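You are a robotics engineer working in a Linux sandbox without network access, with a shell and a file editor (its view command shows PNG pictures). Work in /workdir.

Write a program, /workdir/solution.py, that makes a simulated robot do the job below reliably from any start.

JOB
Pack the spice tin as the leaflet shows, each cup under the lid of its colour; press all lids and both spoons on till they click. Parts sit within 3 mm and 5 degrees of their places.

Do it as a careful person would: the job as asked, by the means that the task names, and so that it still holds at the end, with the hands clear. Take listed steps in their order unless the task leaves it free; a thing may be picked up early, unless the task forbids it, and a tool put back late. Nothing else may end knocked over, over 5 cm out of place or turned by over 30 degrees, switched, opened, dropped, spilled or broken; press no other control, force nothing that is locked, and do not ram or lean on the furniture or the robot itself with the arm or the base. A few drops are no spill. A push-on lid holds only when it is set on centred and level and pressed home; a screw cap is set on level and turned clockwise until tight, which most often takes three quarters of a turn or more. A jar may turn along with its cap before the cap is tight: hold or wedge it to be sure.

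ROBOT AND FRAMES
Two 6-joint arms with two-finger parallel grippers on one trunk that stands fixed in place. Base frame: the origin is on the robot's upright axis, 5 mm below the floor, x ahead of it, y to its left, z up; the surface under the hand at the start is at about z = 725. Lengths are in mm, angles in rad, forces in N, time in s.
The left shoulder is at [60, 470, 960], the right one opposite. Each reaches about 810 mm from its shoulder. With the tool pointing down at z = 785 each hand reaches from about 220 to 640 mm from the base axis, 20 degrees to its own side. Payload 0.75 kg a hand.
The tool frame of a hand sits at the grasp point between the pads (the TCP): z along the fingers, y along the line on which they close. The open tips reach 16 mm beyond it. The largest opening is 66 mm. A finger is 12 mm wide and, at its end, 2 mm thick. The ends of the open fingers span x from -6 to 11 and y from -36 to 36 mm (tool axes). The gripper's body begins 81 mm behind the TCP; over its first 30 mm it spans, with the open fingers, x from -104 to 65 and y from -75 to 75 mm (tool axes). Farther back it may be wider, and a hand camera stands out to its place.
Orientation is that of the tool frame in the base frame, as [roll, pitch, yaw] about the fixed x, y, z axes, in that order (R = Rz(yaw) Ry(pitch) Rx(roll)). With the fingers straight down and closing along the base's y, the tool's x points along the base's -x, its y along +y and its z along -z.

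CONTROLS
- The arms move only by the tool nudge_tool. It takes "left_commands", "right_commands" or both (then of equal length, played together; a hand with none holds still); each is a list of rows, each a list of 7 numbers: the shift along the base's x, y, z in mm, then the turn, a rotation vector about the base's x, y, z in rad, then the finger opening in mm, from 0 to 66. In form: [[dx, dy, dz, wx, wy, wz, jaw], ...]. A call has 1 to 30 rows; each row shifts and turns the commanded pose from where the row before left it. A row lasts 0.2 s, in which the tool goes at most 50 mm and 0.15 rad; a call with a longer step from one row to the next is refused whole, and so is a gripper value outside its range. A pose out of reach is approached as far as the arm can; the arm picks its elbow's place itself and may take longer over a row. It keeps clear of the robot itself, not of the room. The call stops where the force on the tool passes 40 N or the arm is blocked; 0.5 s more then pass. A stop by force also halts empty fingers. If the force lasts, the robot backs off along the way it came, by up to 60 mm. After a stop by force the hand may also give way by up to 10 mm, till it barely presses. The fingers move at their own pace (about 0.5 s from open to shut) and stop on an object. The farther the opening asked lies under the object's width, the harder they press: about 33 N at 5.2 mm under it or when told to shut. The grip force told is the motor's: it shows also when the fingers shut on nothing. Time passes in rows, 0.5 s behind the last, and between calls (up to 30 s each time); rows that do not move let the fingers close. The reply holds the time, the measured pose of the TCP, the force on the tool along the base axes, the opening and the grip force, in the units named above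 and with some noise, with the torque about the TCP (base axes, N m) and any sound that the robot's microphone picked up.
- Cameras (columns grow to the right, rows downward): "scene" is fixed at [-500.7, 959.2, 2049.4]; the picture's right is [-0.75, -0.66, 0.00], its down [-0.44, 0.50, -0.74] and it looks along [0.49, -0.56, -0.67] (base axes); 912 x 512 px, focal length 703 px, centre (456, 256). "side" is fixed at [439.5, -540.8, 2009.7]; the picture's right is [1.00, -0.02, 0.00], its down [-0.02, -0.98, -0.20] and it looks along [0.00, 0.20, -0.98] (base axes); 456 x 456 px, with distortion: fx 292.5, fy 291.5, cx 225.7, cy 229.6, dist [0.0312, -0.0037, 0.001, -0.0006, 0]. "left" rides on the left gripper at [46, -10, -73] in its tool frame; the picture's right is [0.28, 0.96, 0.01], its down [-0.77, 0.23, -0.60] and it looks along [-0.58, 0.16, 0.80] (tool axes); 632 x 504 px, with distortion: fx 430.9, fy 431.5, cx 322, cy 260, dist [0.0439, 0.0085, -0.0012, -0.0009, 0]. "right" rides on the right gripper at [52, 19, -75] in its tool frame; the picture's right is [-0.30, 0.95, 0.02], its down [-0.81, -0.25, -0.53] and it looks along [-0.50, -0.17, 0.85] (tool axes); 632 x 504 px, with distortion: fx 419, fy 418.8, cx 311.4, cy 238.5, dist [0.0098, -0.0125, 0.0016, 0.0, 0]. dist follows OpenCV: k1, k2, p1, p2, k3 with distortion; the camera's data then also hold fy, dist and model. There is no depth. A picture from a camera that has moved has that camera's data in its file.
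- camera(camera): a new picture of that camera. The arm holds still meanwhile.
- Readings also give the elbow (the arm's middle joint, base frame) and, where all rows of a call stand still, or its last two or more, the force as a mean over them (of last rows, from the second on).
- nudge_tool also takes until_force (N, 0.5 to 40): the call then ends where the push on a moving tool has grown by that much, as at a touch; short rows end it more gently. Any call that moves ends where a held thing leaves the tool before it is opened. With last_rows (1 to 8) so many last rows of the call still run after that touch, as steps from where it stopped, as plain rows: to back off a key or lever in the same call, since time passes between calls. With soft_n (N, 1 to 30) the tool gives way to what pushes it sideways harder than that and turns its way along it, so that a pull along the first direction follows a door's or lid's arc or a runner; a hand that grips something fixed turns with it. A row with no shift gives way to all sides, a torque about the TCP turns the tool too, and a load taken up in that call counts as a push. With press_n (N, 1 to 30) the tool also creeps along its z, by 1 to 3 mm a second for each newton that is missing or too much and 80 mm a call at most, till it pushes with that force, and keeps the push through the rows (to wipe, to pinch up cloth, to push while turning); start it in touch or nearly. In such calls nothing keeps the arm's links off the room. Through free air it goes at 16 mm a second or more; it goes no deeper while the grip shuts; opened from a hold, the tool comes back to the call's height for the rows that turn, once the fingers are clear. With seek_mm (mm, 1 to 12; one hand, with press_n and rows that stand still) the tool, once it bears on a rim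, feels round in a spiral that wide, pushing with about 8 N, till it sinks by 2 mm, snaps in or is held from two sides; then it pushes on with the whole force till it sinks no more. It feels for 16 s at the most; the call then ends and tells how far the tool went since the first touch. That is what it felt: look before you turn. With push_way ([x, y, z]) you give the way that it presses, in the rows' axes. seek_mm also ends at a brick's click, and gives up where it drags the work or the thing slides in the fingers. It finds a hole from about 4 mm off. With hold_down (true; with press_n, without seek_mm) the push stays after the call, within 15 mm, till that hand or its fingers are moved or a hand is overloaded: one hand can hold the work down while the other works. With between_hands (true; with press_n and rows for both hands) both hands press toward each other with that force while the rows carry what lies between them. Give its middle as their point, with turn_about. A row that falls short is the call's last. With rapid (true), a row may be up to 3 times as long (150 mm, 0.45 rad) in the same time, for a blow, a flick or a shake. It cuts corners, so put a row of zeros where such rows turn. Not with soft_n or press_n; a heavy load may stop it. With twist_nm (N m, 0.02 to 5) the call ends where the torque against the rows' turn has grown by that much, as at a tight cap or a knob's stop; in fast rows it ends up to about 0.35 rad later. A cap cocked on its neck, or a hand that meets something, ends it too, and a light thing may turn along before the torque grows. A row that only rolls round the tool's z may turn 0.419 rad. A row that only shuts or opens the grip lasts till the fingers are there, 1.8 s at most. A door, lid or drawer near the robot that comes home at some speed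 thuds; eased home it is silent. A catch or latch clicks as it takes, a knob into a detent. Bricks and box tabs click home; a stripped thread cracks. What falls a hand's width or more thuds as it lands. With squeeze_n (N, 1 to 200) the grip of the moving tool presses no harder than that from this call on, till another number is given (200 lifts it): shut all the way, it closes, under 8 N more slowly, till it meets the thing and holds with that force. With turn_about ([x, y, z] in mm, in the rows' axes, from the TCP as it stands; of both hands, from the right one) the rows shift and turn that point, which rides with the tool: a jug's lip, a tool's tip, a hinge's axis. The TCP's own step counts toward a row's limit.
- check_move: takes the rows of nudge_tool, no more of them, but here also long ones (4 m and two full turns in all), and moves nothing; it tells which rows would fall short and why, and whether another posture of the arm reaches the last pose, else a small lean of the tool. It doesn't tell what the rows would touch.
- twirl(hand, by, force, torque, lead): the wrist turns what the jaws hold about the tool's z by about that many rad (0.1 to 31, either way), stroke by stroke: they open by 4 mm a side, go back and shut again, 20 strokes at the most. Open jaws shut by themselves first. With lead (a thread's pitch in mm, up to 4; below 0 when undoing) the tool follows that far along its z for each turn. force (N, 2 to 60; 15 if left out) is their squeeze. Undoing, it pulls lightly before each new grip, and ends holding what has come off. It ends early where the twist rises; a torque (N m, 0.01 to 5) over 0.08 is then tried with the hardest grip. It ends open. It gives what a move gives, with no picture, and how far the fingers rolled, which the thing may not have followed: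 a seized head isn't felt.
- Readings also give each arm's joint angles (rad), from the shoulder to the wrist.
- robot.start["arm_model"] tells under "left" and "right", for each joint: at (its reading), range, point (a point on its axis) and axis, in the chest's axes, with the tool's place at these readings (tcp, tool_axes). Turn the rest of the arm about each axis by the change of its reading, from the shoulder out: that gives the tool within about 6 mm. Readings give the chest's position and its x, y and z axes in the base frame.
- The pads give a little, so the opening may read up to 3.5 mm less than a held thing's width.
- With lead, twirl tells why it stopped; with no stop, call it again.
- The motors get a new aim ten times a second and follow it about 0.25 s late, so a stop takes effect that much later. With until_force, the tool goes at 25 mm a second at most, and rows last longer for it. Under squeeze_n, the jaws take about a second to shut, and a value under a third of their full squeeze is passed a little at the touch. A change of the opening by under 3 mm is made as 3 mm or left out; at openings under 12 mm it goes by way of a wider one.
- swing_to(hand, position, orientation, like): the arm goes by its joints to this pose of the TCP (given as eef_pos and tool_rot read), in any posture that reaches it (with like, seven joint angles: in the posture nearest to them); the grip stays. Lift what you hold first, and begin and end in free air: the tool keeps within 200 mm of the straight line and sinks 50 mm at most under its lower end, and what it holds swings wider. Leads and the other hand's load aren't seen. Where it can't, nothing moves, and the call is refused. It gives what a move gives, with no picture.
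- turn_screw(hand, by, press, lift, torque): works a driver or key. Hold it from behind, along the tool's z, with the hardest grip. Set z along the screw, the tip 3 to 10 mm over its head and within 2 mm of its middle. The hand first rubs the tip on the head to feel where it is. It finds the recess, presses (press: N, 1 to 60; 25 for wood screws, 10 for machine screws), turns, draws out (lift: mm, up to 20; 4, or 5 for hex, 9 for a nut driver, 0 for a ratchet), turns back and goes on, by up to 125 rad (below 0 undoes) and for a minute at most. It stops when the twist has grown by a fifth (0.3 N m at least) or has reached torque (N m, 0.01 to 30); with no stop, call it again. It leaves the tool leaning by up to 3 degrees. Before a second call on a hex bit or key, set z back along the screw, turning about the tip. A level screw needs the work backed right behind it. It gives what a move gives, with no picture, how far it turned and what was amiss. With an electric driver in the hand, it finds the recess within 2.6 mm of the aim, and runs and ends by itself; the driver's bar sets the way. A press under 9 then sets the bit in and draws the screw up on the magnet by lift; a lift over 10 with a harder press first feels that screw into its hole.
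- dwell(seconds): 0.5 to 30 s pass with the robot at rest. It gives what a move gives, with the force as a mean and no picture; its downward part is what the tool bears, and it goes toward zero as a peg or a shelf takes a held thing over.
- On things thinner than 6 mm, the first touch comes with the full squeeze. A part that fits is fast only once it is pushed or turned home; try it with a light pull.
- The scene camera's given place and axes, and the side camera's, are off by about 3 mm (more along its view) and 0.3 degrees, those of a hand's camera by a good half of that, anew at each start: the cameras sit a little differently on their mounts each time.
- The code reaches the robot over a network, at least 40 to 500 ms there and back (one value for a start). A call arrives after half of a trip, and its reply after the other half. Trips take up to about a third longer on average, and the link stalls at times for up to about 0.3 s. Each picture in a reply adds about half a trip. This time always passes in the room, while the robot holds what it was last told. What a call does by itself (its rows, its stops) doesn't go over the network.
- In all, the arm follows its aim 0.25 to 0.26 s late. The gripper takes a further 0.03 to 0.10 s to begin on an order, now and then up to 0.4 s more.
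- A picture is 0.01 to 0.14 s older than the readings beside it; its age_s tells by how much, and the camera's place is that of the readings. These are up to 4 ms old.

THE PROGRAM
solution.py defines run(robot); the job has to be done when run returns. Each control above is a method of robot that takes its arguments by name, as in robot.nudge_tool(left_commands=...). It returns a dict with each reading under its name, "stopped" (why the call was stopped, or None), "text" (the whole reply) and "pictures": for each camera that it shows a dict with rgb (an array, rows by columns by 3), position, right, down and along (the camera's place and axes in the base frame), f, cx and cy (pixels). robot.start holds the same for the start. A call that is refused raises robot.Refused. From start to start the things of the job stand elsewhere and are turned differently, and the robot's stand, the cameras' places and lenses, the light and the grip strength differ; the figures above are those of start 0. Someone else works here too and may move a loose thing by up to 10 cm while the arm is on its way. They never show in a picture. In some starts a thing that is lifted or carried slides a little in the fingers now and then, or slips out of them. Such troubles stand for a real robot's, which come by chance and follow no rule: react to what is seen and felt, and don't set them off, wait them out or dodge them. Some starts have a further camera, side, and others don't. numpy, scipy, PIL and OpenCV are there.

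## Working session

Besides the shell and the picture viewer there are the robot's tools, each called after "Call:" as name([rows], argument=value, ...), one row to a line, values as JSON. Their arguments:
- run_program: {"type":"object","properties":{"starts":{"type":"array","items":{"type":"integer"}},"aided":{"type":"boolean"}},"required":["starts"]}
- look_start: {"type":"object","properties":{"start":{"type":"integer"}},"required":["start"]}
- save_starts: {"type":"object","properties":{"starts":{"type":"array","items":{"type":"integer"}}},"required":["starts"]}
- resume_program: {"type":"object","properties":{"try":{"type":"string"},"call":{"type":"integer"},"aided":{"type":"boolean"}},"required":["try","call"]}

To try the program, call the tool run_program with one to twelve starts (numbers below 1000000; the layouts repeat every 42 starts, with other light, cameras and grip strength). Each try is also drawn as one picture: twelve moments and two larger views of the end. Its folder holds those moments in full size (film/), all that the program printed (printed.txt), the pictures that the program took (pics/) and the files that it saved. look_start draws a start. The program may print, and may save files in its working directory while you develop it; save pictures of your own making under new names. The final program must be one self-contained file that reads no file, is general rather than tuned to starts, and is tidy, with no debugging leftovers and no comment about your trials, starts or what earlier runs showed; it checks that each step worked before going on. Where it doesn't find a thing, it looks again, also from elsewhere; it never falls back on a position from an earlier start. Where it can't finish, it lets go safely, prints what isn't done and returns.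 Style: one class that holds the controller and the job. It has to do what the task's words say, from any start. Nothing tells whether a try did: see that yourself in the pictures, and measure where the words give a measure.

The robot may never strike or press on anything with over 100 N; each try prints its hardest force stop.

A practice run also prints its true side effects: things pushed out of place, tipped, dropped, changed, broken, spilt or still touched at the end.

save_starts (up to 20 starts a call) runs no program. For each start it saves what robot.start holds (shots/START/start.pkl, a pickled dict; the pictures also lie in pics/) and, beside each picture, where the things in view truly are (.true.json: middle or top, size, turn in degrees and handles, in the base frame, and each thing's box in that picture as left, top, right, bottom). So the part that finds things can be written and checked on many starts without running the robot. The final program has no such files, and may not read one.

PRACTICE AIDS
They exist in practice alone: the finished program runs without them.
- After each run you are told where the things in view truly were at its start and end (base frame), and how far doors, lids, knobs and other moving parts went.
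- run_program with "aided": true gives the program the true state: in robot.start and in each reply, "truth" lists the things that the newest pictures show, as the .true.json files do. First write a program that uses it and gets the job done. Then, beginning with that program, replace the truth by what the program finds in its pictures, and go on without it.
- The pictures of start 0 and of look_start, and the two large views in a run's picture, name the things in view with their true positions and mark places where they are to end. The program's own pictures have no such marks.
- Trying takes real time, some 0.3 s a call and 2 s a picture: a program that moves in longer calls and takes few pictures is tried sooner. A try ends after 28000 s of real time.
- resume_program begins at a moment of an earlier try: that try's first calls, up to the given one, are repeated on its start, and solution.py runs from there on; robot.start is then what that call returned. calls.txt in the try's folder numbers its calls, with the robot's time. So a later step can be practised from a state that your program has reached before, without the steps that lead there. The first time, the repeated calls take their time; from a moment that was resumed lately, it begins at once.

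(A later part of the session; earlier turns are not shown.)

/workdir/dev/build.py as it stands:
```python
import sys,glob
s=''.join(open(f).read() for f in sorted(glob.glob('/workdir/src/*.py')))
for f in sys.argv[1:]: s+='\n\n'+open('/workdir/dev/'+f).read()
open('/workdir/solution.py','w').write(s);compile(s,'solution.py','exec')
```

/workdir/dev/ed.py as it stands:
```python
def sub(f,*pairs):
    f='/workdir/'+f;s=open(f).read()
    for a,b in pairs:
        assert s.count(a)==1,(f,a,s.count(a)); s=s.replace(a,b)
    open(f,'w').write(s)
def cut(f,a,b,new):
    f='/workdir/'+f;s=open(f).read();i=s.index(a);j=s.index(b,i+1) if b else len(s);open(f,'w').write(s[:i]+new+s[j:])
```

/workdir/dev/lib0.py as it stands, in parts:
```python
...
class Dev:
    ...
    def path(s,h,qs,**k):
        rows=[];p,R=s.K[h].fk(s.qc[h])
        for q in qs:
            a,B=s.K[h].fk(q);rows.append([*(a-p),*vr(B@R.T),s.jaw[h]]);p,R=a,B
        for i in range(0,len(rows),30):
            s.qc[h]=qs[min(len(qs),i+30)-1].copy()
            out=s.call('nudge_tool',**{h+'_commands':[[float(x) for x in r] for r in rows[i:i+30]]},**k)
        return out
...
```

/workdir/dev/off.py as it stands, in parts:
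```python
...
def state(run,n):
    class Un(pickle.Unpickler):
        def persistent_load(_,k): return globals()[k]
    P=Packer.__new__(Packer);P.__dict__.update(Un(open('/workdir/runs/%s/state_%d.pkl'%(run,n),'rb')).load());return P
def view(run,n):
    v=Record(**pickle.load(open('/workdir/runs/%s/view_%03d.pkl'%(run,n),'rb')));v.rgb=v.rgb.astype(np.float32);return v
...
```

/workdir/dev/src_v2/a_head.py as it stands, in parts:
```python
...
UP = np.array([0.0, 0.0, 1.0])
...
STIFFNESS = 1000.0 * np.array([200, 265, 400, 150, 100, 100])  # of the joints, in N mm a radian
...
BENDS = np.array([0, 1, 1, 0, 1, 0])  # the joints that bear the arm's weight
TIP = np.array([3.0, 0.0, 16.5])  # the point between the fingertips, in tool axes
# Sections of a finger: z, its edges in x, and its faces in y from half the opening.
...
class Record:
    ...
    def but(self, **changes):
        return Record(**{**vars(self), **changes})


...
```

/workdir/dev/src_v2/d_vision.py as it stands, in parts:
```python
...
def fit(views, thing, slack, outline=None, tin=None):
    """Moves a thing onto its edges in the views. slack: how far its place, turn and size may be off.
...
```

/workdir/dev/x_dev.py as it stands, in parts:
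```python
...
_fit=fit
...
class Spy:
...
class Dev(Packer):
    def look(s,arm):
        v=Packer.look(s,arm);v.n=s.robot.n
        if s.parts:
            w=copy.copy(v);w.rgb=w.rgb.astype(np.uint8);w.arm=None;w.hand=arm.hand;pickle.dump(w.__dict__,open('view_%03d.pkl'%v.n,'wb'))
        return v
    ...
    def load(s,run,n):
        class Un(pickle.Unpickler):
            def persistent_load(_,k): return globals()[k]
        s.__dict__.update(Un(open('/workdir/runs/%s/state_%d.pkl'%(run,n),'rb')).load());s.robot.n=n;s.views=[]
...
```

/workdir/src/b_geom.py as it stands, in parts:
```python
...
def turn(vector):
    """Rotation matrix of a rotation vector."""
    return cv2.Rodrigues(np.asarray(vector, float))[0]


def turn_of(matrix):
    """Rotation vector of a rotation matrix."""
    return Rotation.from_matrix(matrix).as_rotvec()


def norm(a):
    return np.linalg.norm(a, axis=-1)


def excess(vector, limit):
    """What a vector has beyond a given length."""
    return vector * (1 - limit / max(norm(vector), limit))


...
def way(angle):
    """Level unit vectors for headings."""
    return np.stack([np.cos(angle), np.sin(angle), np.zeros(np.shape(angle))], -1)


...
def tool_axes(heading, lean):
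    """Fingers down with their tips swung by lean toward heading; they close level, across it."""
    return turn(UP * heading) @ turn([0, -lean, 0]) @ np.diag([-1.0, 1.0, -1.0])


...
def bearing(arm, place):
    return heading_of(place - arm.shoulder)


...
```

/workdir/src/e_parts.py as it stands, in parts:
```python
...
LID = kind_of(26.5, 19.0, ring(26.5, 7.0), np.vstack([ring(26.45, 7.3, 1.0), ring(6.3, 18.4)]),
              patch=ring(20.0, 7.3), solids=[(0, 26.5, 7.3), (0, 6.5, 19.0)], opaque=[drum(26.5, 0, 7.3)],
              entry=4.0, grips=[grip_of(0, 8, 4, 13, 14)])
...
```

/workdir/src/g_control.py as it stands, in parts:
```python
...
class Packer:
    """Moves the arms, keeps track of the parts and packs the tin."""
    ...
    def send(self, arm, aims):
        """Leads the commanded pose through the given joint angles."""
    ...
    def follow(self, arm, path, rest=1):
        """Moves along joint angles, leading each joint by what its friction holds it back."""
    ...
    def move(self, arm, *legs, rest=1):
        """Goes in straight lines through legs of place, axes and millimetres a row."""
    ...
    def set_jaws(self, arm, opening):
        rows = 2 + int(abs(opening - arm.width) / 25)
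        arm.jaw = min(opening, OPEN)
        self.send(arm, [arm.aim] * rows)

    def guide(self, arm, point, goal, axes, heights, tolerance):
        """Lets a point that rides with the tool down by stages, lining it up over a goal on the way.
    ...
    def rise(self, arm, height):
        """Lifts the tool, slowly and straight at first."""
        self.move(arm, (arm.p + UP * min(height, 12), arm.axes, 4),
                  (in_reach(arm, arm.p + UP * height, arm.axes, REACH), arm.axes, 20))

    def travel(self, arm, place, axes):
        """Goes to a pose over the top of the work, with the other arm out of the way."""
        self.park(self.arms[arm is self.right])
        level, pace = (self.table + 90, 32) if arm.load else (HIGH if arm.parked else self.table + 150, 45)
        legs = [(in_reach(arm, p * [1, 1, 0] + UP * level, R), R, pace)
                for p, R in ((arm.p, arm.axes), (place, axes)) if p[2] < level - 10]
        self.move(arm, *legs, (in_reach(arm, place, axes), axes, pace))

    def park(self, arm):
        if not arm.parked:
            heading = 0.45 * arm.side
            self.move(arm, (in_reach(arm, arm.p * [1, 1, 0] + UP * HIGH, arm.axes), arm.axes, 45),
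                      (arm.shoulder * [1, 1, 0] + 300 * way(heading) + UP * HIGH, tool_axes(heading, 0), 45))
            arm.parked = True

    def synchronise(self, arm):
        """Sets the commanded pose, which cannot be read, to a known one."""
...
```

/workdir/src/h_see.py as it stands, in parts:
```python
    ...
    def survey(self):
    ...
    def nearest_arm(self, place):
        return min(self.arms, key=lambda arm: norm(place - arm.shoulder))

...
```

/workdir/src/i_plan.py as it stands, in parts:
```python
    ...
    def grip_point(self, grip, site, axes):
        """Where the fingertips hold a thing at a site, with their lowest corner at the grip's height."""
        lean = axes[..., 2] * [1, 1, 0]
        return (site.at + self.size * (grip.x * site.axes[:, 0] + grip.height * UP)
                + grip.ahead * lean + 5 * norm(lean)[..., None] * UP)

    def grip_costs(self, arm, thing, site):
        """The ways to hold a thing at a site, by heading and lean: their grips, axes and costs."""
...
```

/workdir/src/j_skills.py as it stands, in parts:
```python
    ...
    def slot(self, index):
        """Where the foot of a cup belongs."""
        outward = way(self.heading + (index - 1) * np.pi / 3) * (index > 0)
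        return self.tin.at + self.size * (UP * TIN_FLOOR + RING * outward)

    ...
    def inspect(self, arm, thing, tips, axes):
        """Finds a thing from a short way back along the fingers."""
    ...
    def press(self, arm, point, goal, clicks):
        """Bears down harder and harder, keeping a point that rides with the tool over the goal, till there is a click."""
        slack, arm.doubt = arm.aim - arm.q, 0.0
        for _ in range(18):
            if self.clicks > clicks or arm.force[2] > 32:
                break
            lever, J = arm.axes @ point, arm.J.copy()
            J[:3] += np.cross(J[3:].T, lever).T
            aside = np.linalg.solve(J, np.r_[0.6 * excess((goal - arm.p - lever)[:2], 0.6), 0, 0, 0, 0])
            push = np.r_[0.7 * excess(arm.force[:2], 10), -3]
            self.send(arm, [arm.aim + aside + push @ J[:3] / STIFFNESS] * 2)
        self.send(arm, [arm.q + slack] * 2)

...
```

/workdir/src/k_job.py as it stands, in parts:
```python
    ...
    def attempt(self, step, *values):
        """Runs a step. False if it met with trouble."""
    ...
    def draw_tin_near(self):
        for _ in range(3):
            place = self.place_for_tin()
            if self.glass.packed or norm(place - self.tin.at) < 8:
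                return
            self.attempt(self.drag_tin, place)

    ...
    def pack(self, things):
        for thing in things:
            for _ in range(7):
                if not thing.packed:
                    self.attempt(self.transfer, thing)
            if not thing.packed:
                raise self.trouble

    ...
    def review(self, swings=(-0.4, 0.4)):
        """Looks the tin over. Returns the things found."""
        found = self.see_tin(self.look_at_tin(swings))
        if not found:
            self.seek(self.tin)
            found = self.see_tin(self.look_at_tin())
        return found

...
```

```bash
cd /workdir && cat > dev/x_str.py <<'E'
import pickle
LOG=[]
class Q(Packer):
    def read(s,r):
        Packer.read(s,r)
        for a in s.arms:
            a.moment=1000*np.array(r[a.hand+'_moment'])
            if not a.parked: LOG.append((a.hand,getattr(s,'tag',None),a.aim.copy(),a.q.copy(),np.r_[a.force,a.moment]@a.J,a.J))
    def fine(s,arm,point,goal,axes,height,w,centre,rest):
        lever,J=arm.axes@point,arm.J.copy();J[:3]+=np.cross(J[3:].T,lever).T
        W=np.array([1,1,1,w,w,w]);miss=np.r_[goal+UP*height-arm.p-lever,turn_of(axes@arm.axes.T)]*W
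        J=J*W[:,None];J[:,2]=0
        d=np.linalg.solve(J.T@J+np.eye(6)*30,J.T@miss)
        if centre: arm.sense[2]=0
        n=max(2,int(norm(miss[:3])/2))
        s.follow(arm,[arm.q+d*k/n for k in range(1,n+1)],rest)
        return arm.p+arm.axes@point-goal
def run(robot):
    P=Q(robot);log=[];rng=np.random.default_rng(int(robot.start['left_eef_pos'][0]*10));P.table=720.
    for a in P.arms: P.park(a);P.synchronise(a)
    for a in P.arms:
        for r,lean,sw in ((430,0,1.),(500,0,0.),(540,0.1,-1.),(590,.3,.4),(620,.4,-.8),(660,.5,0)):
          for v in 'ABCD':
            h=a.side*rng.uniform(.8,.95);p=a.shoulder*[1,1,0]+r*way(h)+UP*800;R=tool_axes(h+sw*a.side,lean)
            try:
                P.tag=None
                P.travel(a,a.shoulder*[1,1,0]+rng.uniform(350,500)*way(h*.4)+UP*880,tool_axes(h+rng.uniform(-1,1),lean));P.synchronise(a)
                P.move(a,(p-R@TIP+UP*40-60*way(h+rng.uniform(-1.5,1.5)),R,30))
                P.move(a,(p-R@TIP+UP*30+np.r_[rng.normal(size=2)*2,0],R,15));E=[];P.tag=(len(log),r,v);F=[]
                for H in (12,9,6.5,4,2,-4):
                    if v=='A' or H==12: m=P.guide(a,TIP,p,R,[H],.5 if H>0 else 2.)
                    else: m=P.fine(a,TIP,p,R,H,30,v!='B',4 if v=='D' else 1)
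                    E.append(turn(-UP*h)@(m-UP*H));F.append(norm(a.force))
                log.append((a.hand,r,v,np.array(E),turn(-UP*h)@turn_of(a.axes@R.T),F))
            except Trouble as t: print(r,v,str(t)[:60]);P.synchronise(a)
        P.tag=None;P.park(a)
    pickle.dump(log,open('log.pkl','wb'));pickle.dump(LOG,open('log2.pkl','wb'))
E
python dev/build.py x_str.py
```

```text
(no output)
```

Call:
run_program(starts=[19,28], aided=true)

```text
start 19: the program ran to its end; ended at 899 s after 487 calls; force stops 0; side effects: none; picture: runs/047_start19/film.png
truly, at the start (base frame, mm): round spice tin middle [481.0, -20.0, 743.0], turned -82.0 degrees; salt cup middle [635.0, -303.0, 736.0], turned -81.0 degrees; turmeric cup middle [572.0, -261.0, 736.0], turned 98.0 degrees; mustard cup middle [554.0, -346.0, 736.0], turned -146.0 degrees; chilli cup middle [507.0, -222.0, 736.0], turned 176.0 degrees; cardamom cup middle [621.0, -213.0, 736.0], turned -174.0 degrees; masala cup middle [576.0, -160.0, 736.0], turned -49.0 degrees; cumin cup middle [505.0, -292.0, 736.0], turned -43.0 degrees; white cup lid middle [407.0, 360.0, 727.0], turned 1.0 degrees; yellow cup lid middle [354.0, 410.0, 727.0], turned -76.0 degrees; black cup lid middle [506.0, 438.0, 727.0], turned -31.0 degrees; red cup lid middle [375.0, 480.0, 727.0], turned 7.0 degrees; green cup lid middle [456.0, 493.0, 727.0], turned -130.0 degrees; orange cup lid middle [475.0, 364.0, 727.0], turned 13.0 degrees; brown cup lid middle [427.0, 421.0, 727.0], turned -179.0 degrees; glass tin lid middle [488.0, 204.0, 736.0], turned -161.0 degrees
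truly, at the end (base frame, mm): round spice tin middle [481.0, -20.0, 743.0], turned -82.0 degrees; salt cup middle [635.0, -303.0, 736.0], turned -81.0 degrees; turmeric cup middle [572.0, -261.0, 736.0], turned 98.0 degrees; mustard cup middle [554.0, -346.0, 736.0], turned -146.0 degrees; chilli cup middle [507.0, -222.0, 736.0], turned 176.0 degrees; cardamom cup middle [621.0, -213.0, 736.0], turned -174.0 degrees; masala cup middle [576.0, -160.0, 736.0], turned -49.0 degrees; cumin cup middle [505.0, -292.0, 736.0], turned -43.0 degrees; white cup lid middle [407.0, 360.0, 727.0], turned 1.0 degrees; yellow cup lid middle [354.0, 410.0, 727.0], turned -76.0 degrees; black cup lid middle [506.0, 438.0, 727.0], turned -31.0 degrees; red cup lid middle [375.0, 480.0, 727.0], turned 7.0 degrees; green cup lid middle [456.0, 493.0, 727.0], turned -130.0 degrees; orange cup lid middle [475.0, 364.0, 727.0], turned 13.0 degrees; brown cup lid middle [427.0, 421.0, 727.0], turned -179.0 degrees; glass tin lid middle [488.0, 204.0, 736.0], turned -161.0 degrees

start 28: the program ran to its end; ended at 1027 s after 488 calls; force stops 0; side effects: none; picture: runs/047_start28/film.png
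truly, at the start (base frame, mm): round spice tin middle [487.0, -20.0, 740.0], turned 38.0 degrees; salt cup middle [512.0, -232.0, 733.0], turned -66.0 degrees; turmeric cup middle [628.0, -199.0, 733.0], turned -35.0 degrees; mustard cup middle [563.0, -187.0, 733.0], turned 92.0 degrees; chilli cup middle [662.0, -269.0, 733.0], turned 56.0 degrees; cardamom cup middle [614.0, -327.0, 733.0], turned 90.0 degrees; masala cup middle [585.0, -255.0, 733.0], turned 43.0 degrees; cumin cup middle [535.0, -329.0, 733.0], turned 70.0 degrees; white cup lid middle [514.0, 425.0, 724.0], turned 68.0 degrees; yellow cup lid middle [386.0, 320.0, 724.0], turned 146.0 degrees; black cup lid middle [363.0, 406.0, 724.0], turned 180.0 degrees; red cup lid middle [397.0, 479.0, 724.0], turned -96.0 degrees; green cup lid middle [471.0, 480.0, 724.0], turned -76.0 degrees; orange cup lid middle [435.0, 414.0, 724.0], turned 67.0 degrees; brown cup lid middle [483.0, 365.0, 724.0], turned 180.0 degrees; glass tin lid middle [488.0, 223.0, 733.0], turned 59.0 degrees
truly, at the end (base frame, mm): round spice tin middle [487.0, -20.0, 740.0], turned 38.0 degrees; salt cup middle [512.0, -232.0, 733.0], turned -66.0 degrees; turmeric cup middle [628.0, -199.0, 733.0], turned -35.0 degrees; mustard cup middle [563.0, -187.0, 733.0], turned 92.0 degrees; chilli cup middle [662.0, -269.0, 733.0], turned 56.0 degrees; cardamom cup middle [614.0, -327.0, 733.0], turned 90.0 degrees; masala cup middle [585.0, -255.0, 733.0], turned 43.0 degrees; cumin cup middle [535.0, -329.0, 733.0], turned 70.0 degrees; white cup lid middle [514.0, 425.0, 724.0], turned 68.0 degrees; yellow cup lid middle [386.0, 320.0, 724.0], turned 146.0 degrees; black cup lid middle [363.0, 406.0, 724.0], turned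 180.0 degrees; red cup lid middle [397.0, 479.0, 724.0], turned -96.0 degrees; green cup lid middle [471.0, 480.0, 724.0], turned -76.0 degrees; orange cup lid middle [435.0, 414.0, 724.0], turned 67.0 degrees; brown cup lid middle [483.0, 365.0, 724.0], turned 180.0 degrees; glass tin lid middle [488.0, 223.0, 733.0], turned 59.0 degrees
```

```bash
cd /workdir && cat > dev/a_str.py <<'E'
import pickle,numpy as np,glob,sys
np.set_printoptions(precision=2,suppress=True,linewidth=200)
L=sum([pickle.load(open(f,'rb')) for f in glob.glob('runs/%s_*/log.pkl'%sys.argv[1])],[])
for v in sorted({l[2] for l in L}):
    E=np.array([l[3] for l in L if l[2]==v]);R=np.sqrt((E**2).mean(0))
    print(v,len(E),'rad',R[:,0],'tan',R[:,1],'z',R[:,2],'rot',(np.sqrt((np.array([l[4] for l in L if l[2]==v])**2).mean(0))*1e3).round(),'F',np.max([l[5][1:] for l in L if l[2]==v]).round())
E
python dev/a_str.py 047
```

```text
A 24 rad [1.59 0.99 0.98 0.86 0.73 0.86] tan [0.42 0.55 0.35 0.4  0.31 0.34] z [1.98 1.24 0.95 0.76 0.97 0.98] rot [3. 5. 2.] F 32.0
B 24 rad [1.65 0.98 0.72 0.76 0.65 0.95] tan [0.56 0.45 0.37 0.47 0.49 0.47] z [1.87 1.44 1.3  1.33 1.   1.13] rot [ 2. 14.  2.] F 26.0
C 24 rad [1.6  1.08 0.67 0.65 0.74 1.12] tan [0.49 0.54 0.42 0.26 0.3  0.3 ] z [1.55 1.48 0.81 0.96 1.23 1.4 ] rot [ 2. 12.  3.] F 29.0
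D 24 rad [1.51 1.15 0.92 0.83 0.87 0.93] tan [0.44 0.59 0.39 0.48 0.44 0.43] z [1.66 1.69 1.23 1.21 1.09 1.21] rot [ 2. 11.  2.] F 29.0
```

```bash
cd /workdir && python -c "
import pickle,numpy as np
np.set_printoptions(precision=1,suppress=True,linewidth=200)
L=pickle.load(open('runs/047_start19/log2.pkl','rb'));K=np.array([200,265,400,150,100,100.])
prev=None
for h,tag,aim,q,tau,J in L:
    if tag and tag[0] in (2,14,22,39):
        if prev and prev[0]==tag: print(tag,'daim',(aim-prev[1])[[0,1,2,4]]*1e3,'dq',(q-prev[2])[[0,1,2,4]]*1e3,'aim-q',(aim-q)[[0,1,2,4]]*1e3,'tau',-tau[[0,1,2,4]]/1e3)
        prev=tag,aim,q
"
```

```text
(2, 430, 'C') daim [-2.9  9.9 -2.2 -1.3] dq [ 0.1 10.2  0.4 -1.8] aim-q [-0.5 -3.  -5.   1.7] tau [-0.1  1.3  0.1 -0.6]
(2, 430, 'C') daim [-0.3  6.   0.2 -4.3] dq [-0.2  5.1 -0.7 -6. ] aim-q [-0.5 -2.1 -4.1  3.4] tau [-0.   2.3  1.3 -0.2]
(2, 430, 'C') daim [ 0.4  6.7 -0.4 -2.3] dq [ 0.1  6.9  0.3 -0.4] aim-q [-0.3 -2.4 -4.7  1.6] tau [ 0.1  1.2 -0.6 -0.8]
(2, 430, 'C') daim [-0.3  4.7  0.2 -4.1] dq [ 0.3  3.4 -0.  -2. ] aim-q [-0.8 -1.1 -4.5 -0.6] tau [ 0.1  1.6  0.7 -0.4]
(2, 430, 'C') daim [ -0.6  14.4   0.1 -11.2] dq [  0.6  15.9  -0.1 -13.7] aim-q [-2.1 -2.6 -4.3  2. ] tau [-0.3  1.8  1.  -0.3]
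(14, 590, 'C') daim [ 1.6  5.6 -0.8 -3. ] dq [ 0.2  6.4 -1.1 -2.1] aim-q [ 5.  -4.9 -5.3 -0.1] tau [0.5 3.  1.5 0. ]
(14, 590, 'C') daim [ 1.   5.  -0.6 -1.4] dq [ 0.2  3.4  2.2 -5.2] aim-q [ 5.8 -3.3 -8.   3.6] tau [0.5 2.8 2.2 0.5]
(14, 590, 'C') daim [ 0.8  4.2  1.4 -4.2] dq [ 1.3  5.9  1.  -5.8] aim-q [ 5.2 -5.1 -7.7  5.3] tau [ 0.7  1.2 -0.2 -0.6]
(14, 590, 'C') daim [-0.7  2.9  0.7 -0.6] dq [ 0.8  1.3  3.4 -1. ] aim-q [  3.8  -3.5 -10.4   5.7] tau [0.6 2.8 2.2 0.7]
(14, 590, 'C') daim [ -1.1   9.7   2.3 -13.8] dq [-0.1 10.3  0.2 -8.8] aim-q [ 2.7 -4.1 -8.3  0.6] tau [-0.2  1.6  0.2 -0.6]
(22, 660, 'C') daim [-3.6  6.5 -3.   8.5] dq [0.2 8.4 5.9 6. ] aim-q [-1.4 -9.6 -9.2 -0.4] tau [ 0.1 -1.6 -4.8 -3.2]
(22, 660, 'C') daim [ -0.6   1.1   3.3 -16.7] dq [ -0.4   0.6  -0.3 -12.7] aim-q [-1.6 -9.1 -5.6 -4.4] tau [-0.7  1.8 -0.1 -0.9]
(22, 660, 'C') daim [ 0.6  4.3 -0.2 -2.7] dq [ 0.2  4.4 -0.3 -2.8] aim-q [-1.3 -9.2 -5.5 -4.2] tau [-0.1  1.5 -1.  -1.5]
(22, 660, 'C') daim [-0.6  3.5 -0.2 -2.2] dq [ 0.   1.2  2.3 -6.7] aim-q [-1.9 -6.9 -8.   0.3] tau [-0.3  3.6  2.9  1. ]
(22, 660, 'C') daim [-0.2 10.1  1.6 -9.6] dq [ -0.    9.1   0.1 -11.1] aim-q [-2.1 -5.9 -6.5  1.7] tau [-0.4  3.   1.5  0.1]
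(39, 590, 'D') daim [-2.8  9.8 -6.7 14.3] dq [ 0.1 11.6  0.  12.2] aim-q [-1.  -7.4 -7.1 -0.5] tau [-0.1 -0.6 -3.9 -2.6]
(39, 590, 'D') daim [ -0.2   3.3   0.  -12.2] dq [ 0.1  3.9 -0.3 -9.6] aim-q [-1.3 -8.  -6.8 -3.1] tau [-0.1  1.2 -0.4 -1. ]
(39, 590, 'D') daim [-0.3  3.9 -0.2 -3. ] dq [ 0.1  0.8  0.3 -3.1] aim-q [-1.7 -4.9 -7.3 -2.9] tau [-0.7  0.5 -1.5 -1.6]
(39, 590, 'D') daim [-0.7  4.1  0.2 -2.9] dq [-0.4  5.1 -0.5 -2.5] aim-q [-2.1 -5.9 -6.5 -3.3] tau [ 0.3  0.7 -2.  -2. ]
(39, 590, 'D') daim [ 1.  11.2 -0.3 -7.8] dq [ -0.1   8.7   0.7 -16.3] aim-q [-1.  -3.4 -7.5  5.3] tau [0.7 3.2 2.2 0.3]
```

```bash
cd /workdir && cat > /tmp/e2.py <<'E'
exec(open('/workdir/dev/ed.py').read())
f='src/j_skills.py'
cut(f,"            lever, J = arm.axes @ point, arm.J.copy()","        self.send(arm, [arm.q + slack] * 2)",'''            lever = arm.axes @ point
            J = arm.J[:3] + np.cross(arm.J[3:].T, lever).T
            step = 0.7 * np.linalg.pinv(J[:2] * STEERS) @ excess((goal - arm.p - lever)[:2], 0.3) - 3 * J[2] / STIFFNESS
            step[2] -= 100 * excess(arm.force[:2], 10) @ way(bearing(arm, arm.p))[:2] / STIFFNESS[2]
            self.send(arm, [arm.aim + step] * 2)
''')
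sub('src/a_head.py',("TIP = np","STEERS = np.array([1, 0, 0, 0, 1, 0])  # the joints that give way most readily to a level push\nTIP = np"))
E
python /tmp/e2.py; cat > dev/x_t.py <<'E'
def run(robot):
    P=Dev(Spy(robot));P.survey();P.draw_tin_near();P.pack([P.cups[0],P.lids[0]]);lid=P.lids[0];rng=np.random.default_rng(1);w=13*P.size;print()
    log=[]
    for k in range(28):
        v='abcd'[k%4];arm=P.nearest_arm(lid.at);P.review([0.]);e=(P.slot(0)-lid.at)*[1,1,0]
        W=P.grip_costs(arm,lid,lid);ok=np.argwhere(W.costs<W.costs.min()+1.5);axes=W.axes[tuple(ok[rng.integers(len(ok))])];c=axes[:,1];B=np.c_[c,np.cross(UP,c),UP]
        off=(1 if e@c>0 else -1)*rng.uniform(1,3);tips=P.grip_point(LID.grips[0],lid,axes)+UP*2
        P.inspect(arm,lid,tips,axes);tips=P.grip_point(LID.grips[0],lid,axes)+UP*2;a0=lid.at
        if not P.attempt(P.reach_for,arm,lid,axes,tips+off*c,w+14): continue
        def see():
            t=lid.but();view=P.look(arm);s=_fit([view],t,[2,2,1,.03,.03,0,0])[0]
            return np.r_[(t.at-a0)@B,1e3*t.axes[:,2]@B[:,:2],s]
        mid=lambda:(arm.p+arm.axes@TIP-a0)@c
        m=mid();s0=see();P.set_jaws(arm,dict(a=w-9,b=w-3,c=w-.3,d=w-9)[v]);s1=see();ww=arm.width;m1=mid()
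        if v=='d':
            p=arm.p
            for _ in range(4):
                if arm.p[2]<p[2]+.5: P.move(arm,(p+UP*1.8,axes,2))
            s1=see();m1=mid()
        P.set_jaws(arm,w+14);s2=see();P.rise(arm,40);log.append((v,np.arccos(-axes[2,2]),m,m1,ww,s0,s1,s2))
    pickle.dump(log,open('log.pkl','wb'))
E
python dev/build.py x_dev.py x_log.py x_t.py
```

```text
(no output)
```

Call:
run_program(starts=[10], aided=true)

```text
start 10: the program ran to its end; ended at 1003 s after 637 calls; force stops 0; side effects: none; picture: runs/048_start10/film.png
truly, at the start (base frame, mm): round spice tin middle [505.0, 59.0, 741.0], turned -108.0 degrees; salt cup middle [512.0, -107.0, 734.0], turned 173.0 degrees; turmeric cup middle [447.0, -213.0, 734.0], turned 117.0 degrees; mustard cup middle [597.0, -203.0, 734.0], turned -14.0 degrees; chilli cup middle [539.0, -247.0, 734.0], turned -166.0 degrees; cardamom cup middle [538.0, -164.0, 734.0], turned 69.0 degrees; masala cup middle [604.0, -136.0, 734.0], turned 46.0 degrees; cumin cup middle [450.0, -146.0, 734.0], turned 60.0 degrees; white cup lid middle [493.0, 446.0, 726.0], turned 19.0 degrees; yellow cup lid middle [444.0, 511.0, 726.0], turned 140.0 degrees; black cup lid middle [593.0, 505.0, 726.0], turned 115.0 degrees; red cup lid middle [523.0, 496.0, 726.0], turned 155.0 degrees; green cup lid middle [564.0, 423.0, 726.0], turned 36.0 degrees; orange cup lid middle [488.0, 557.0, 726.0], turned -168.0 degrees; brown cup lid middle [552.0, 547.0, 726.0], turned -124.0 degrees; glass tin lid middle [536.0, 291.0, 734.0], turned -144.0 degrees
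truly, at the end (base frame, mm): round spice tin middle [447.0, 108.0, 741.0], turned -109.0 degrees; salt cup middle [445.0, 108.0, 734.0], turned -144.0 degrees; turmeric cup middle [447.0, -213.0, 734.0], turned 117.0 degrees; mustard cup middle [597.0, -203.0, 734.0], turned -14.0 degrees; chilli cup middle [539.0, -247.0, 734.0], turned -166.0 degrees; cardamom cup middle [538.0, -164.0, 734.0], turned 69.0 degrees; masala cup middle [604.0, -136.0, 734.0], turned 46.0 degrees; cumin cup middle [450.0, -146.0, 734.0], turned 60.0 degrees; white cup lid middle [445.0, 108.0, 755.0], turned -27.0 degrees; yellow cup lid middle [444.0, 511.0, 726.0], turned 140.0 degrees; black cup lid middle [593.0, 505.0, 726.0], turned 115.0 degrees; red cup lid middle [523.0, 496.0, 726.0], turned 155.0 degrees; green cup lid middle [564.0, 423.0, 726.0], turned 36.0 degrees; orange cup lid middle [488.0, 557.0, 726.0], turned -168.0 degrees; brown cup lid middle [552.0, 547.0, 726.0], turned -124.0 degrees; glass tin lid middle [536.0, 291.0, 734.0], turned -144.0 degrees
66 survey size 0.941 [502.6  59.2 713.1] [689, 603]
  seek 77 81 tin [-0.2 -2.4  0.6]
100 wh r5/18 >; 130 wh l1/24 ; 171 wh l1/0 ; 

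 T 616 fingers did not get down to the white lid
```

```bash
cd /workdir && python -c "
import pickle,numpy as np
np.set_printoptions(precision=1,suppress=True,linewidth=200)
L=pickle.load(open('runs/048_start10/log.pkl','rb'))
for v,l,m,m1,w,s0,s1,s2 in sorted(L,key=lambda l:l[0]): print(v,'%.2f mid %.1f %.1f w %.1f'%(l,m,m1,w),s0[:2],'shut',s1[:3],s1[3:5].round(),'open',s2[:2])
" | sed 's/  */ /g'
```

```text
a 0.12 mid -4.3 -4.4 w 10.7 [0.1 0.4] shut [-4.6 0.4 -0.6] [-1. 6.] open [-4.6 0.4]
a 0.30 mid -1.3 -1.1 w 10.7 [ 0.1 -0.3] shut [-1.7 -0.5 -0.5] [-3. 16.] open [-1.7 -0.4]
a 0.36 mid -2.3 -2.6 w 10.7 [-0. 0.7] shut [-2.4 0.8 1. ] [-1. -8.] open [-2.5 0.5]
a 0.36 mid 2.3 2.3 w 10.7 [0.1 0.2] shut [ 1.8 -0. -0.3] [ 4. -10.] open [1.7 0.7]
a 0.00 mid -3.5 -3.3 w 10.7 [-0.1 0.1] shut [-3.5 -0.1 0.1] [1. 4.] open [-3.8 -0.3]
a 0.24 mid -1.9 -1.2 w 10.7 [-0.1 -0.1] shut [-1.1 0.2 0.4] [-11. 4.] open [-0.9 0.3]
a 0.18 mid -2.9 -3.6 w 10.7 [-0.1 0.1] shut [-3.7 0.6 0. ] [-3. 7.] open [-3.7 0.6]
b 0.30 mid 1.4 1.4 w 11.1 [-0.1 0.1] shut [ 1.3 0.1 -0.2] [-0. 5.] open [1.3 0.1]
b 0.42 mid 1.5 1.8 w 10.7 [-0.3 -0.3] shut [ 1.9 -0.1 -0.1] [ 4. -9.] open [ 1.7 -0.1]
b 0.36 mid -1.9 -1.5 w 11.1 [ 0.1 -0.1] shut [-1.9 -0. -0.5] [-22. 37.] open [-2. 0.6]
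b 0.18 mid -1.6 -3.5 w 10.7 [ 0.1 -0.4] shut [-3.7 -0.4 -0.3] [-19. 15.] open [-3.4 -0.3]
b 0.06 mid -1.5 -2.0 w 10.7 [0.2 0. ] shut [-2.7 -1.3 -0.6] [5. 9.] open [-2.8 -1.3]
b 0.18 mid -1.3 -1.5 w 11.1 [-0.2 -0.2] shut [-1.6 -0.2 -0.2] [-8. 8.] open [-1.6 -0.1]
b 0.36 mid -3.0 -2.9 w 11.1 [-0.2 0.9] shut [-3.6 0.3 -0.3] [ 3. 15.] open [-3.7 0.6]
c 0.42 mid 0.1 -0.1 w 11.8 [-0. 0.2] shut [-0.2 0.2 -0.4] [ 4. -9.] open [-0.7 0.2]
c 0.30 mid 2.6 1.0 w 11.8 [0.1 0.8] shut [0.5 0.3 0.1] [ 2. 13.] open [0.4 0.4]
c 0.00 mid 3.0 2.5 w 12.2 [0.2 0.1] shut [ 2. -0.1 -0.3] [-3. 11.] open [ 1.7 -0.2]
c 0.06 mid 1.9 2.5 w 11.8 [ 0.1 -0. ] shut [ 2. -0. 0.2] [-1. 6.] open [ 2.1 -0.1]
c 0.00 mid 1.4 1.3 w 11.8 [0.1 0.1] shut [ 0.9 0.2 -0.6] [-6. 11.] open [1. 0.2]
c 0.36 mid 1.6 -0.7 w 12.2 [-0.4 0.3] shut [-0.8 0.2 -0.3] [-3. 0.] open [3.6 0.4]
d 0.36 mid -1.8 -1.3 w 10.7 [-0.1 0.9] shut [-1.7 0.8 1.2] [-16. 16.] open [-1.3 1.4]
d 0.24 mid -2.8 -2.1 w 10.7 [0. 0.6] shut [-2.5 0.5 0.1] [-18. 8.] open [-2.4 0.8]
d 0.36 mid -1.6 -1.9 w 10.7 [-0.3 0. ] shut [-2.1 0.1 3. ] [-1. -2.] open [-2.2 0.1]
d 0.42 mid 1.8 2.0 w 10.7 [-0. -0.2] shut [ 2. -0.4 -0.5] [-2. 40.] open [ 1.8 -0.4]
d 0.36 mid -2.6 -2.7 w 10.7 [-0. -0.5] shut [-2.9 -2.2 -0.8] [-5. 23.] open [-3.1 -2. ]
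d 0.42 mid -3.3 -3.4 w 10.7 [-0. -0.] shut [-3.9 0.6 0.5] [ 10. -14.] open [-3.9 0.7]
d 0.06 mid 3.6 3.9 w 10.7 [-0.1 -0. ] shut [3.3 0.6 0.4] [-2. 9.] open [3.6 0.2]
```

```bash
cd /workdir && sed -n 1,25p dev/off.py | cut -c1-200; ls runs/046_start0 | grep -v "view_\|fit_\|state_" ; cat > /tmp/c.py <<'E'
exec(open('/workdir/dev/off.py').read())
T={0:(787,[474,-144],[[473,-143],[448,-192],[504,-189],[530,-141],[501,-95],[445,-97],[419,-144]]),
16:(637,[387,-93],[[388,-94],[335,-108],[375,-147],[427,-131],[441,-80],[400,-41],[350,-56]]),
28:(631,[476,-61],[[477,-62],[435,-101],[492,-116],[531,-76],[517,-22],[464,-7],[423,-45]]),
15:(549,[361,-56],[[361,-55],[306,-39],[321,-96],[375,-114],[416,-74],[403,-17],[348,-1]]),
24:(666,[462,-29],[[462,-29],[423,-64],[473,-79],[511,-45],[500,6],[451,21],[413,-12]]),
19:(684,[462,-22],[[462,-22],[422,-63],[477,-76],[518,-38],[503,18],[448,33],[407,-7]])}
for st,(n,t,c) in T.items():
    P=state(f'046_start{st}',n);e=np.array([(u.at-P.tin.at)[:2] for u in P.cups]);c=np.array(c)-t;d=c-e;m=d.mean(0)
    u=e[1:]/norm(e[1:])[:,None];dd=(d-m)[1:]
    print(st,'mean',m,'rad',(dd*u).sum(1),'tan',np.cross(u,dd),'r/size true %.2f est %.2f'%(norm(c[1:]-c[1:].mean(0)).mean()/P.size,norm(e[1:]).mean()/P.size))
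E
python /tmp/c.py 2>&1 | grep -v Warn | tail
```

```text
import sys,pickle,glob,time,copy;sys.path.insert(0,'/workdir/dev')
import numpy as np
np.set_printoptions(precision=2,suppress=True,linewidth=200)
from plot import *
_s=''.join(open(f).read() for f in sorted(glob.glob('/workdir/src/*.py')));open('/tmp/all.py','w').write(_s);exec(compile(_s,'/tmp/all.py','exec'))
def load6(st):
    L=pickle.load(open(f'/workdir/runs/006_start{st}/log.pkl','rb'));S=L[0][2]
    arms={h:arm_of(S,h) for h in HANDS};V=[]
    errs,pts=pickle.load(open(f'/workdir/v/cal{st}.pkl','rb'))
    for h,e in zip(HANDS,errs):
        a=arms[h];a.errors=e.copy();a.errors[6:9]+=a.eye-turn(e[9:])@a.eye
    T={}
    for i,e in enumerate(L[1:]):
        n,k,r=e[:3]
        if n=='camera':
            h=k['camera']
            if h not in arms or (st==0 and i<52): continue
            v=view_of(r['pictures'][h],arms[h]);hide_fingers(v,3);T.update({t['name']:t for t in r.get('truth',[])});v.call=i+1;V.append(v)
        elif 'left_eef_pos' in r:
            for h,a in arms.items(): a.q=joints_of(a,r);a.width=r[h+'_gripper_width']
    return T,arms,V
def draw(v,things,k=1,outline=None):
    im=cv2.resize((v.rgb*(0.6+0.4*v.clear[...,None])).clip(0,255).astype(np.uint8),None,fx=k,fy=k,interpolation=cv2.INTER_CUBIC)
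    for t in things:
        o=t.kind.outline if outline is None else outline
calls.txt
film
film.png
pics
printed.txt
solution.py
trace.txt
views.pkl
  print(st,'mean',m,'rad',(dd*u).sum(1),'tan',np.cross(u,dd),'r/size true %.2f est %.2f'%(norm(c[1:]-c[1:].mean(0)).mean()/P.size,norm(e[1:]).mean()/P.size))
0 mean [0.17 0.23] rad [ 0.56  0.03  0.15  0.22 -0.23 -0.25] tan [ 0.18  1.02 -0.04  0.79  0.36  0.1 ] r/size true 55.13 est 55.06
16 mean [ 0.75 -0.09] rad [ 0.18  0.22 -0.24  0.55  0.1  -0.27] tan [1.06 1.39 1.39 1.08 1.49 1.39] r/size true 55.71 est 55.60
28 mean [ 0.86 -0.06] rad [-0.06  0.27 -0.04 -0.19 -0.07  0.45] tan [-0.32  0.32 -0.51 -0.42 -0.65 -0.46] r/size true 54.94 est 54.88
15 mean [ 0.45 -0.15] rad [ 0.22 -0.5   0.09 -0.25  0.22 -0.38] tan [-0.29 -0.13 -0.28 -0.33 -0.37  0.04] r/size true 55.15 est 55.24
24 mean [-0.36  0.99] rad [ 0.29  1.09  0.11  0.72 -0.1   0.42] tan [-0.09  0.93  0.05  0.78  0.34  0.13] r/size true 55.46 est 55.00
19 mean [0.88 0.46] rad [ 0.22  0.51 -0.14  0.66  0.1   0.02] tan [0.34 0.36 0.62 0.71 0.72 0.83] r/size true 55.29 est 55.07
```

```bash
cd /workdir && grep -n "def view\|def state" -A4 dev/off.py | cut -c1-220 | head -14; cat > /tmp/c.py <<'E'
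exec(open('/workdir/dev/off.py').read())
import os
for st,n0,n in ((0,748,787),(16,592,637),(28,626,631),(15,527,549),(24,585,666),(19,641,684),(10,759,868)):
    run=f'046_start{st}';P=state(run,n);N=[k for k in range(n0,n+1) if os.path.exists(f'/workdir/runs/{run}/view_{k:03d}.pkl')]
    pairs=[(a,b) for a,b in zip(N,N[1:]) if b-a==2];V=[view(run,k) for k in pairs[-1]]
    t=P.tin.but();s=fit(V,t,[1,1,2,0,0,0,0]);Z=[];Z2=[]
    for l in P.lids:
        u=l.but();r=fit(V,u,[1.5,1.5,2,0,0,0,0],tin=t);Z.append((u.at[2]-t.at[2])/P.size);Z2.append(r[0])
    print(st,'rim %.2f z %.1f'%(s[0],t.at[2]-P.table),np.array(Z).round(1),'med %.1f'%np.median(Z),np.array(Z2))
E
python /tmp/c.py 2>&1 | tail
```

```text
49:def state(run,n):
50-    class Un(pickle.Unpickler):
51-        def persistent_load(_,k): return globals()[k]
52-    P=Packer.__new__(Packer);P.__dict__.update(Un(open('/workdir/runs/%s/state_%d.pkl'%(run,n),'rb')).load());return P
53:def view(run,n):
54-    v=Record(**pickle.load(open('/workdir/runs/%s/view_%03d.pkl'%(run,n),'rb')));v.rgb=v.rgb.astype(np.float32);return v
55-def truth(st): 
56-    import json
57-    T={}
--
66:def views_of(P,run):
67-    V,T,sp=pickle.load(open(f'/workdir/runs/{run}/views.pkl','rb'));W=[]
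68-    for d in V:
69-        v=Record(**d);v.rgb=cv2.imdecode(v.rgb,-1).astype(np.float32);v.clear=cv2.imdecode(v.clear,-1);v.arm=P.arms[HANDS.index(v.hand)];W.append(v)
0 rim 0.82 z 0.3 [35.2 34.8 35.  35.2 35.1 34.8 34.6] med 35.0 [0.79 0.85 0.79 0.93 0.94 0.88 0.8 ]
16 rim 0.66 z -0.0 [34.1 34.2 34.8 34.3 34.2 33.9 33.6] med 34.2 [0.74 0.77 0.64 0.73 0.75 0.74 0.69]
28 rim 0.83 z -0.5 [34.9 34.5 34.9 34.9 34.8 34.5 34.3] med 34.8 [0.83 0.87 0.68 0.85 0.9  0.93 0.83]
15 rim 0.78 z -0.0 [34.6 34.6 34.1 34.  34.1 34.5 34.5] med 34.5 [0.79 0.84 0.68 0.84 0.86 0.93 0.88]
24 rim 0.68 z 0.4 [35.4 34.9 34.5 34.9 35.  35.4 35.5] med 35.0 [0.81 0.94 0.77 0.79 0.84 0.88 0.84]
19 rim 0.77 z -0.3 [35.1 34.7 36.1 34.8 34.8 34.7 34.8] med 34.8 [0.89 0.94 0.63 0.85 0.86 0.95 0.79]
10 rim 0.87 z -0.2 [35.6 35.3 35.5 35.4 35.3 34.9 35.1] med 35.3 [0.91 0.87 0.72 0.91 0.91 0.93 0.81]
```

```bash
cd /workdir && ls dev dev/src 2>/dev/null; ls; wc -l dev/src/*.py 2>/dev/null; cat dev/build.py
```

```text
dev:
a_fric.py
a_press.py
a_str.py
a_str2.py
ba0.py
build.py
ed.py
fing.py
fing2.py
fing3.py
fit0.py
kp.py
lib0.py
mock.py
off.py
plot.py
src_v0
src_v1
src_v2
t1.py
t2.py
t3.py
t4.py
t5.py
t6.py
t7.py
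tomo.py
top.py
x_chk.py
x_cups.py
x_dev.py
x_fric.py
x_glass.py
x_id.py
x_in.py
x_job.py
x_lid.py
x_log.py
x_spoon.py
x_str.py
x_surv.py
x_surv2.py
x_t.py
dev
pics
runs
shots
solution.py
src
start0
v
import sys,glob
s=''.join(open(f).read() for f in sorted(glob.glob('/workdir/src/*.py')))
for f in sys.argv[1:]: s+='\n\n'+open('/workdir/dev/'+f).read()
open('/workdir/solution.py','w').write(s);compile(s,'solution.py','exec')
```

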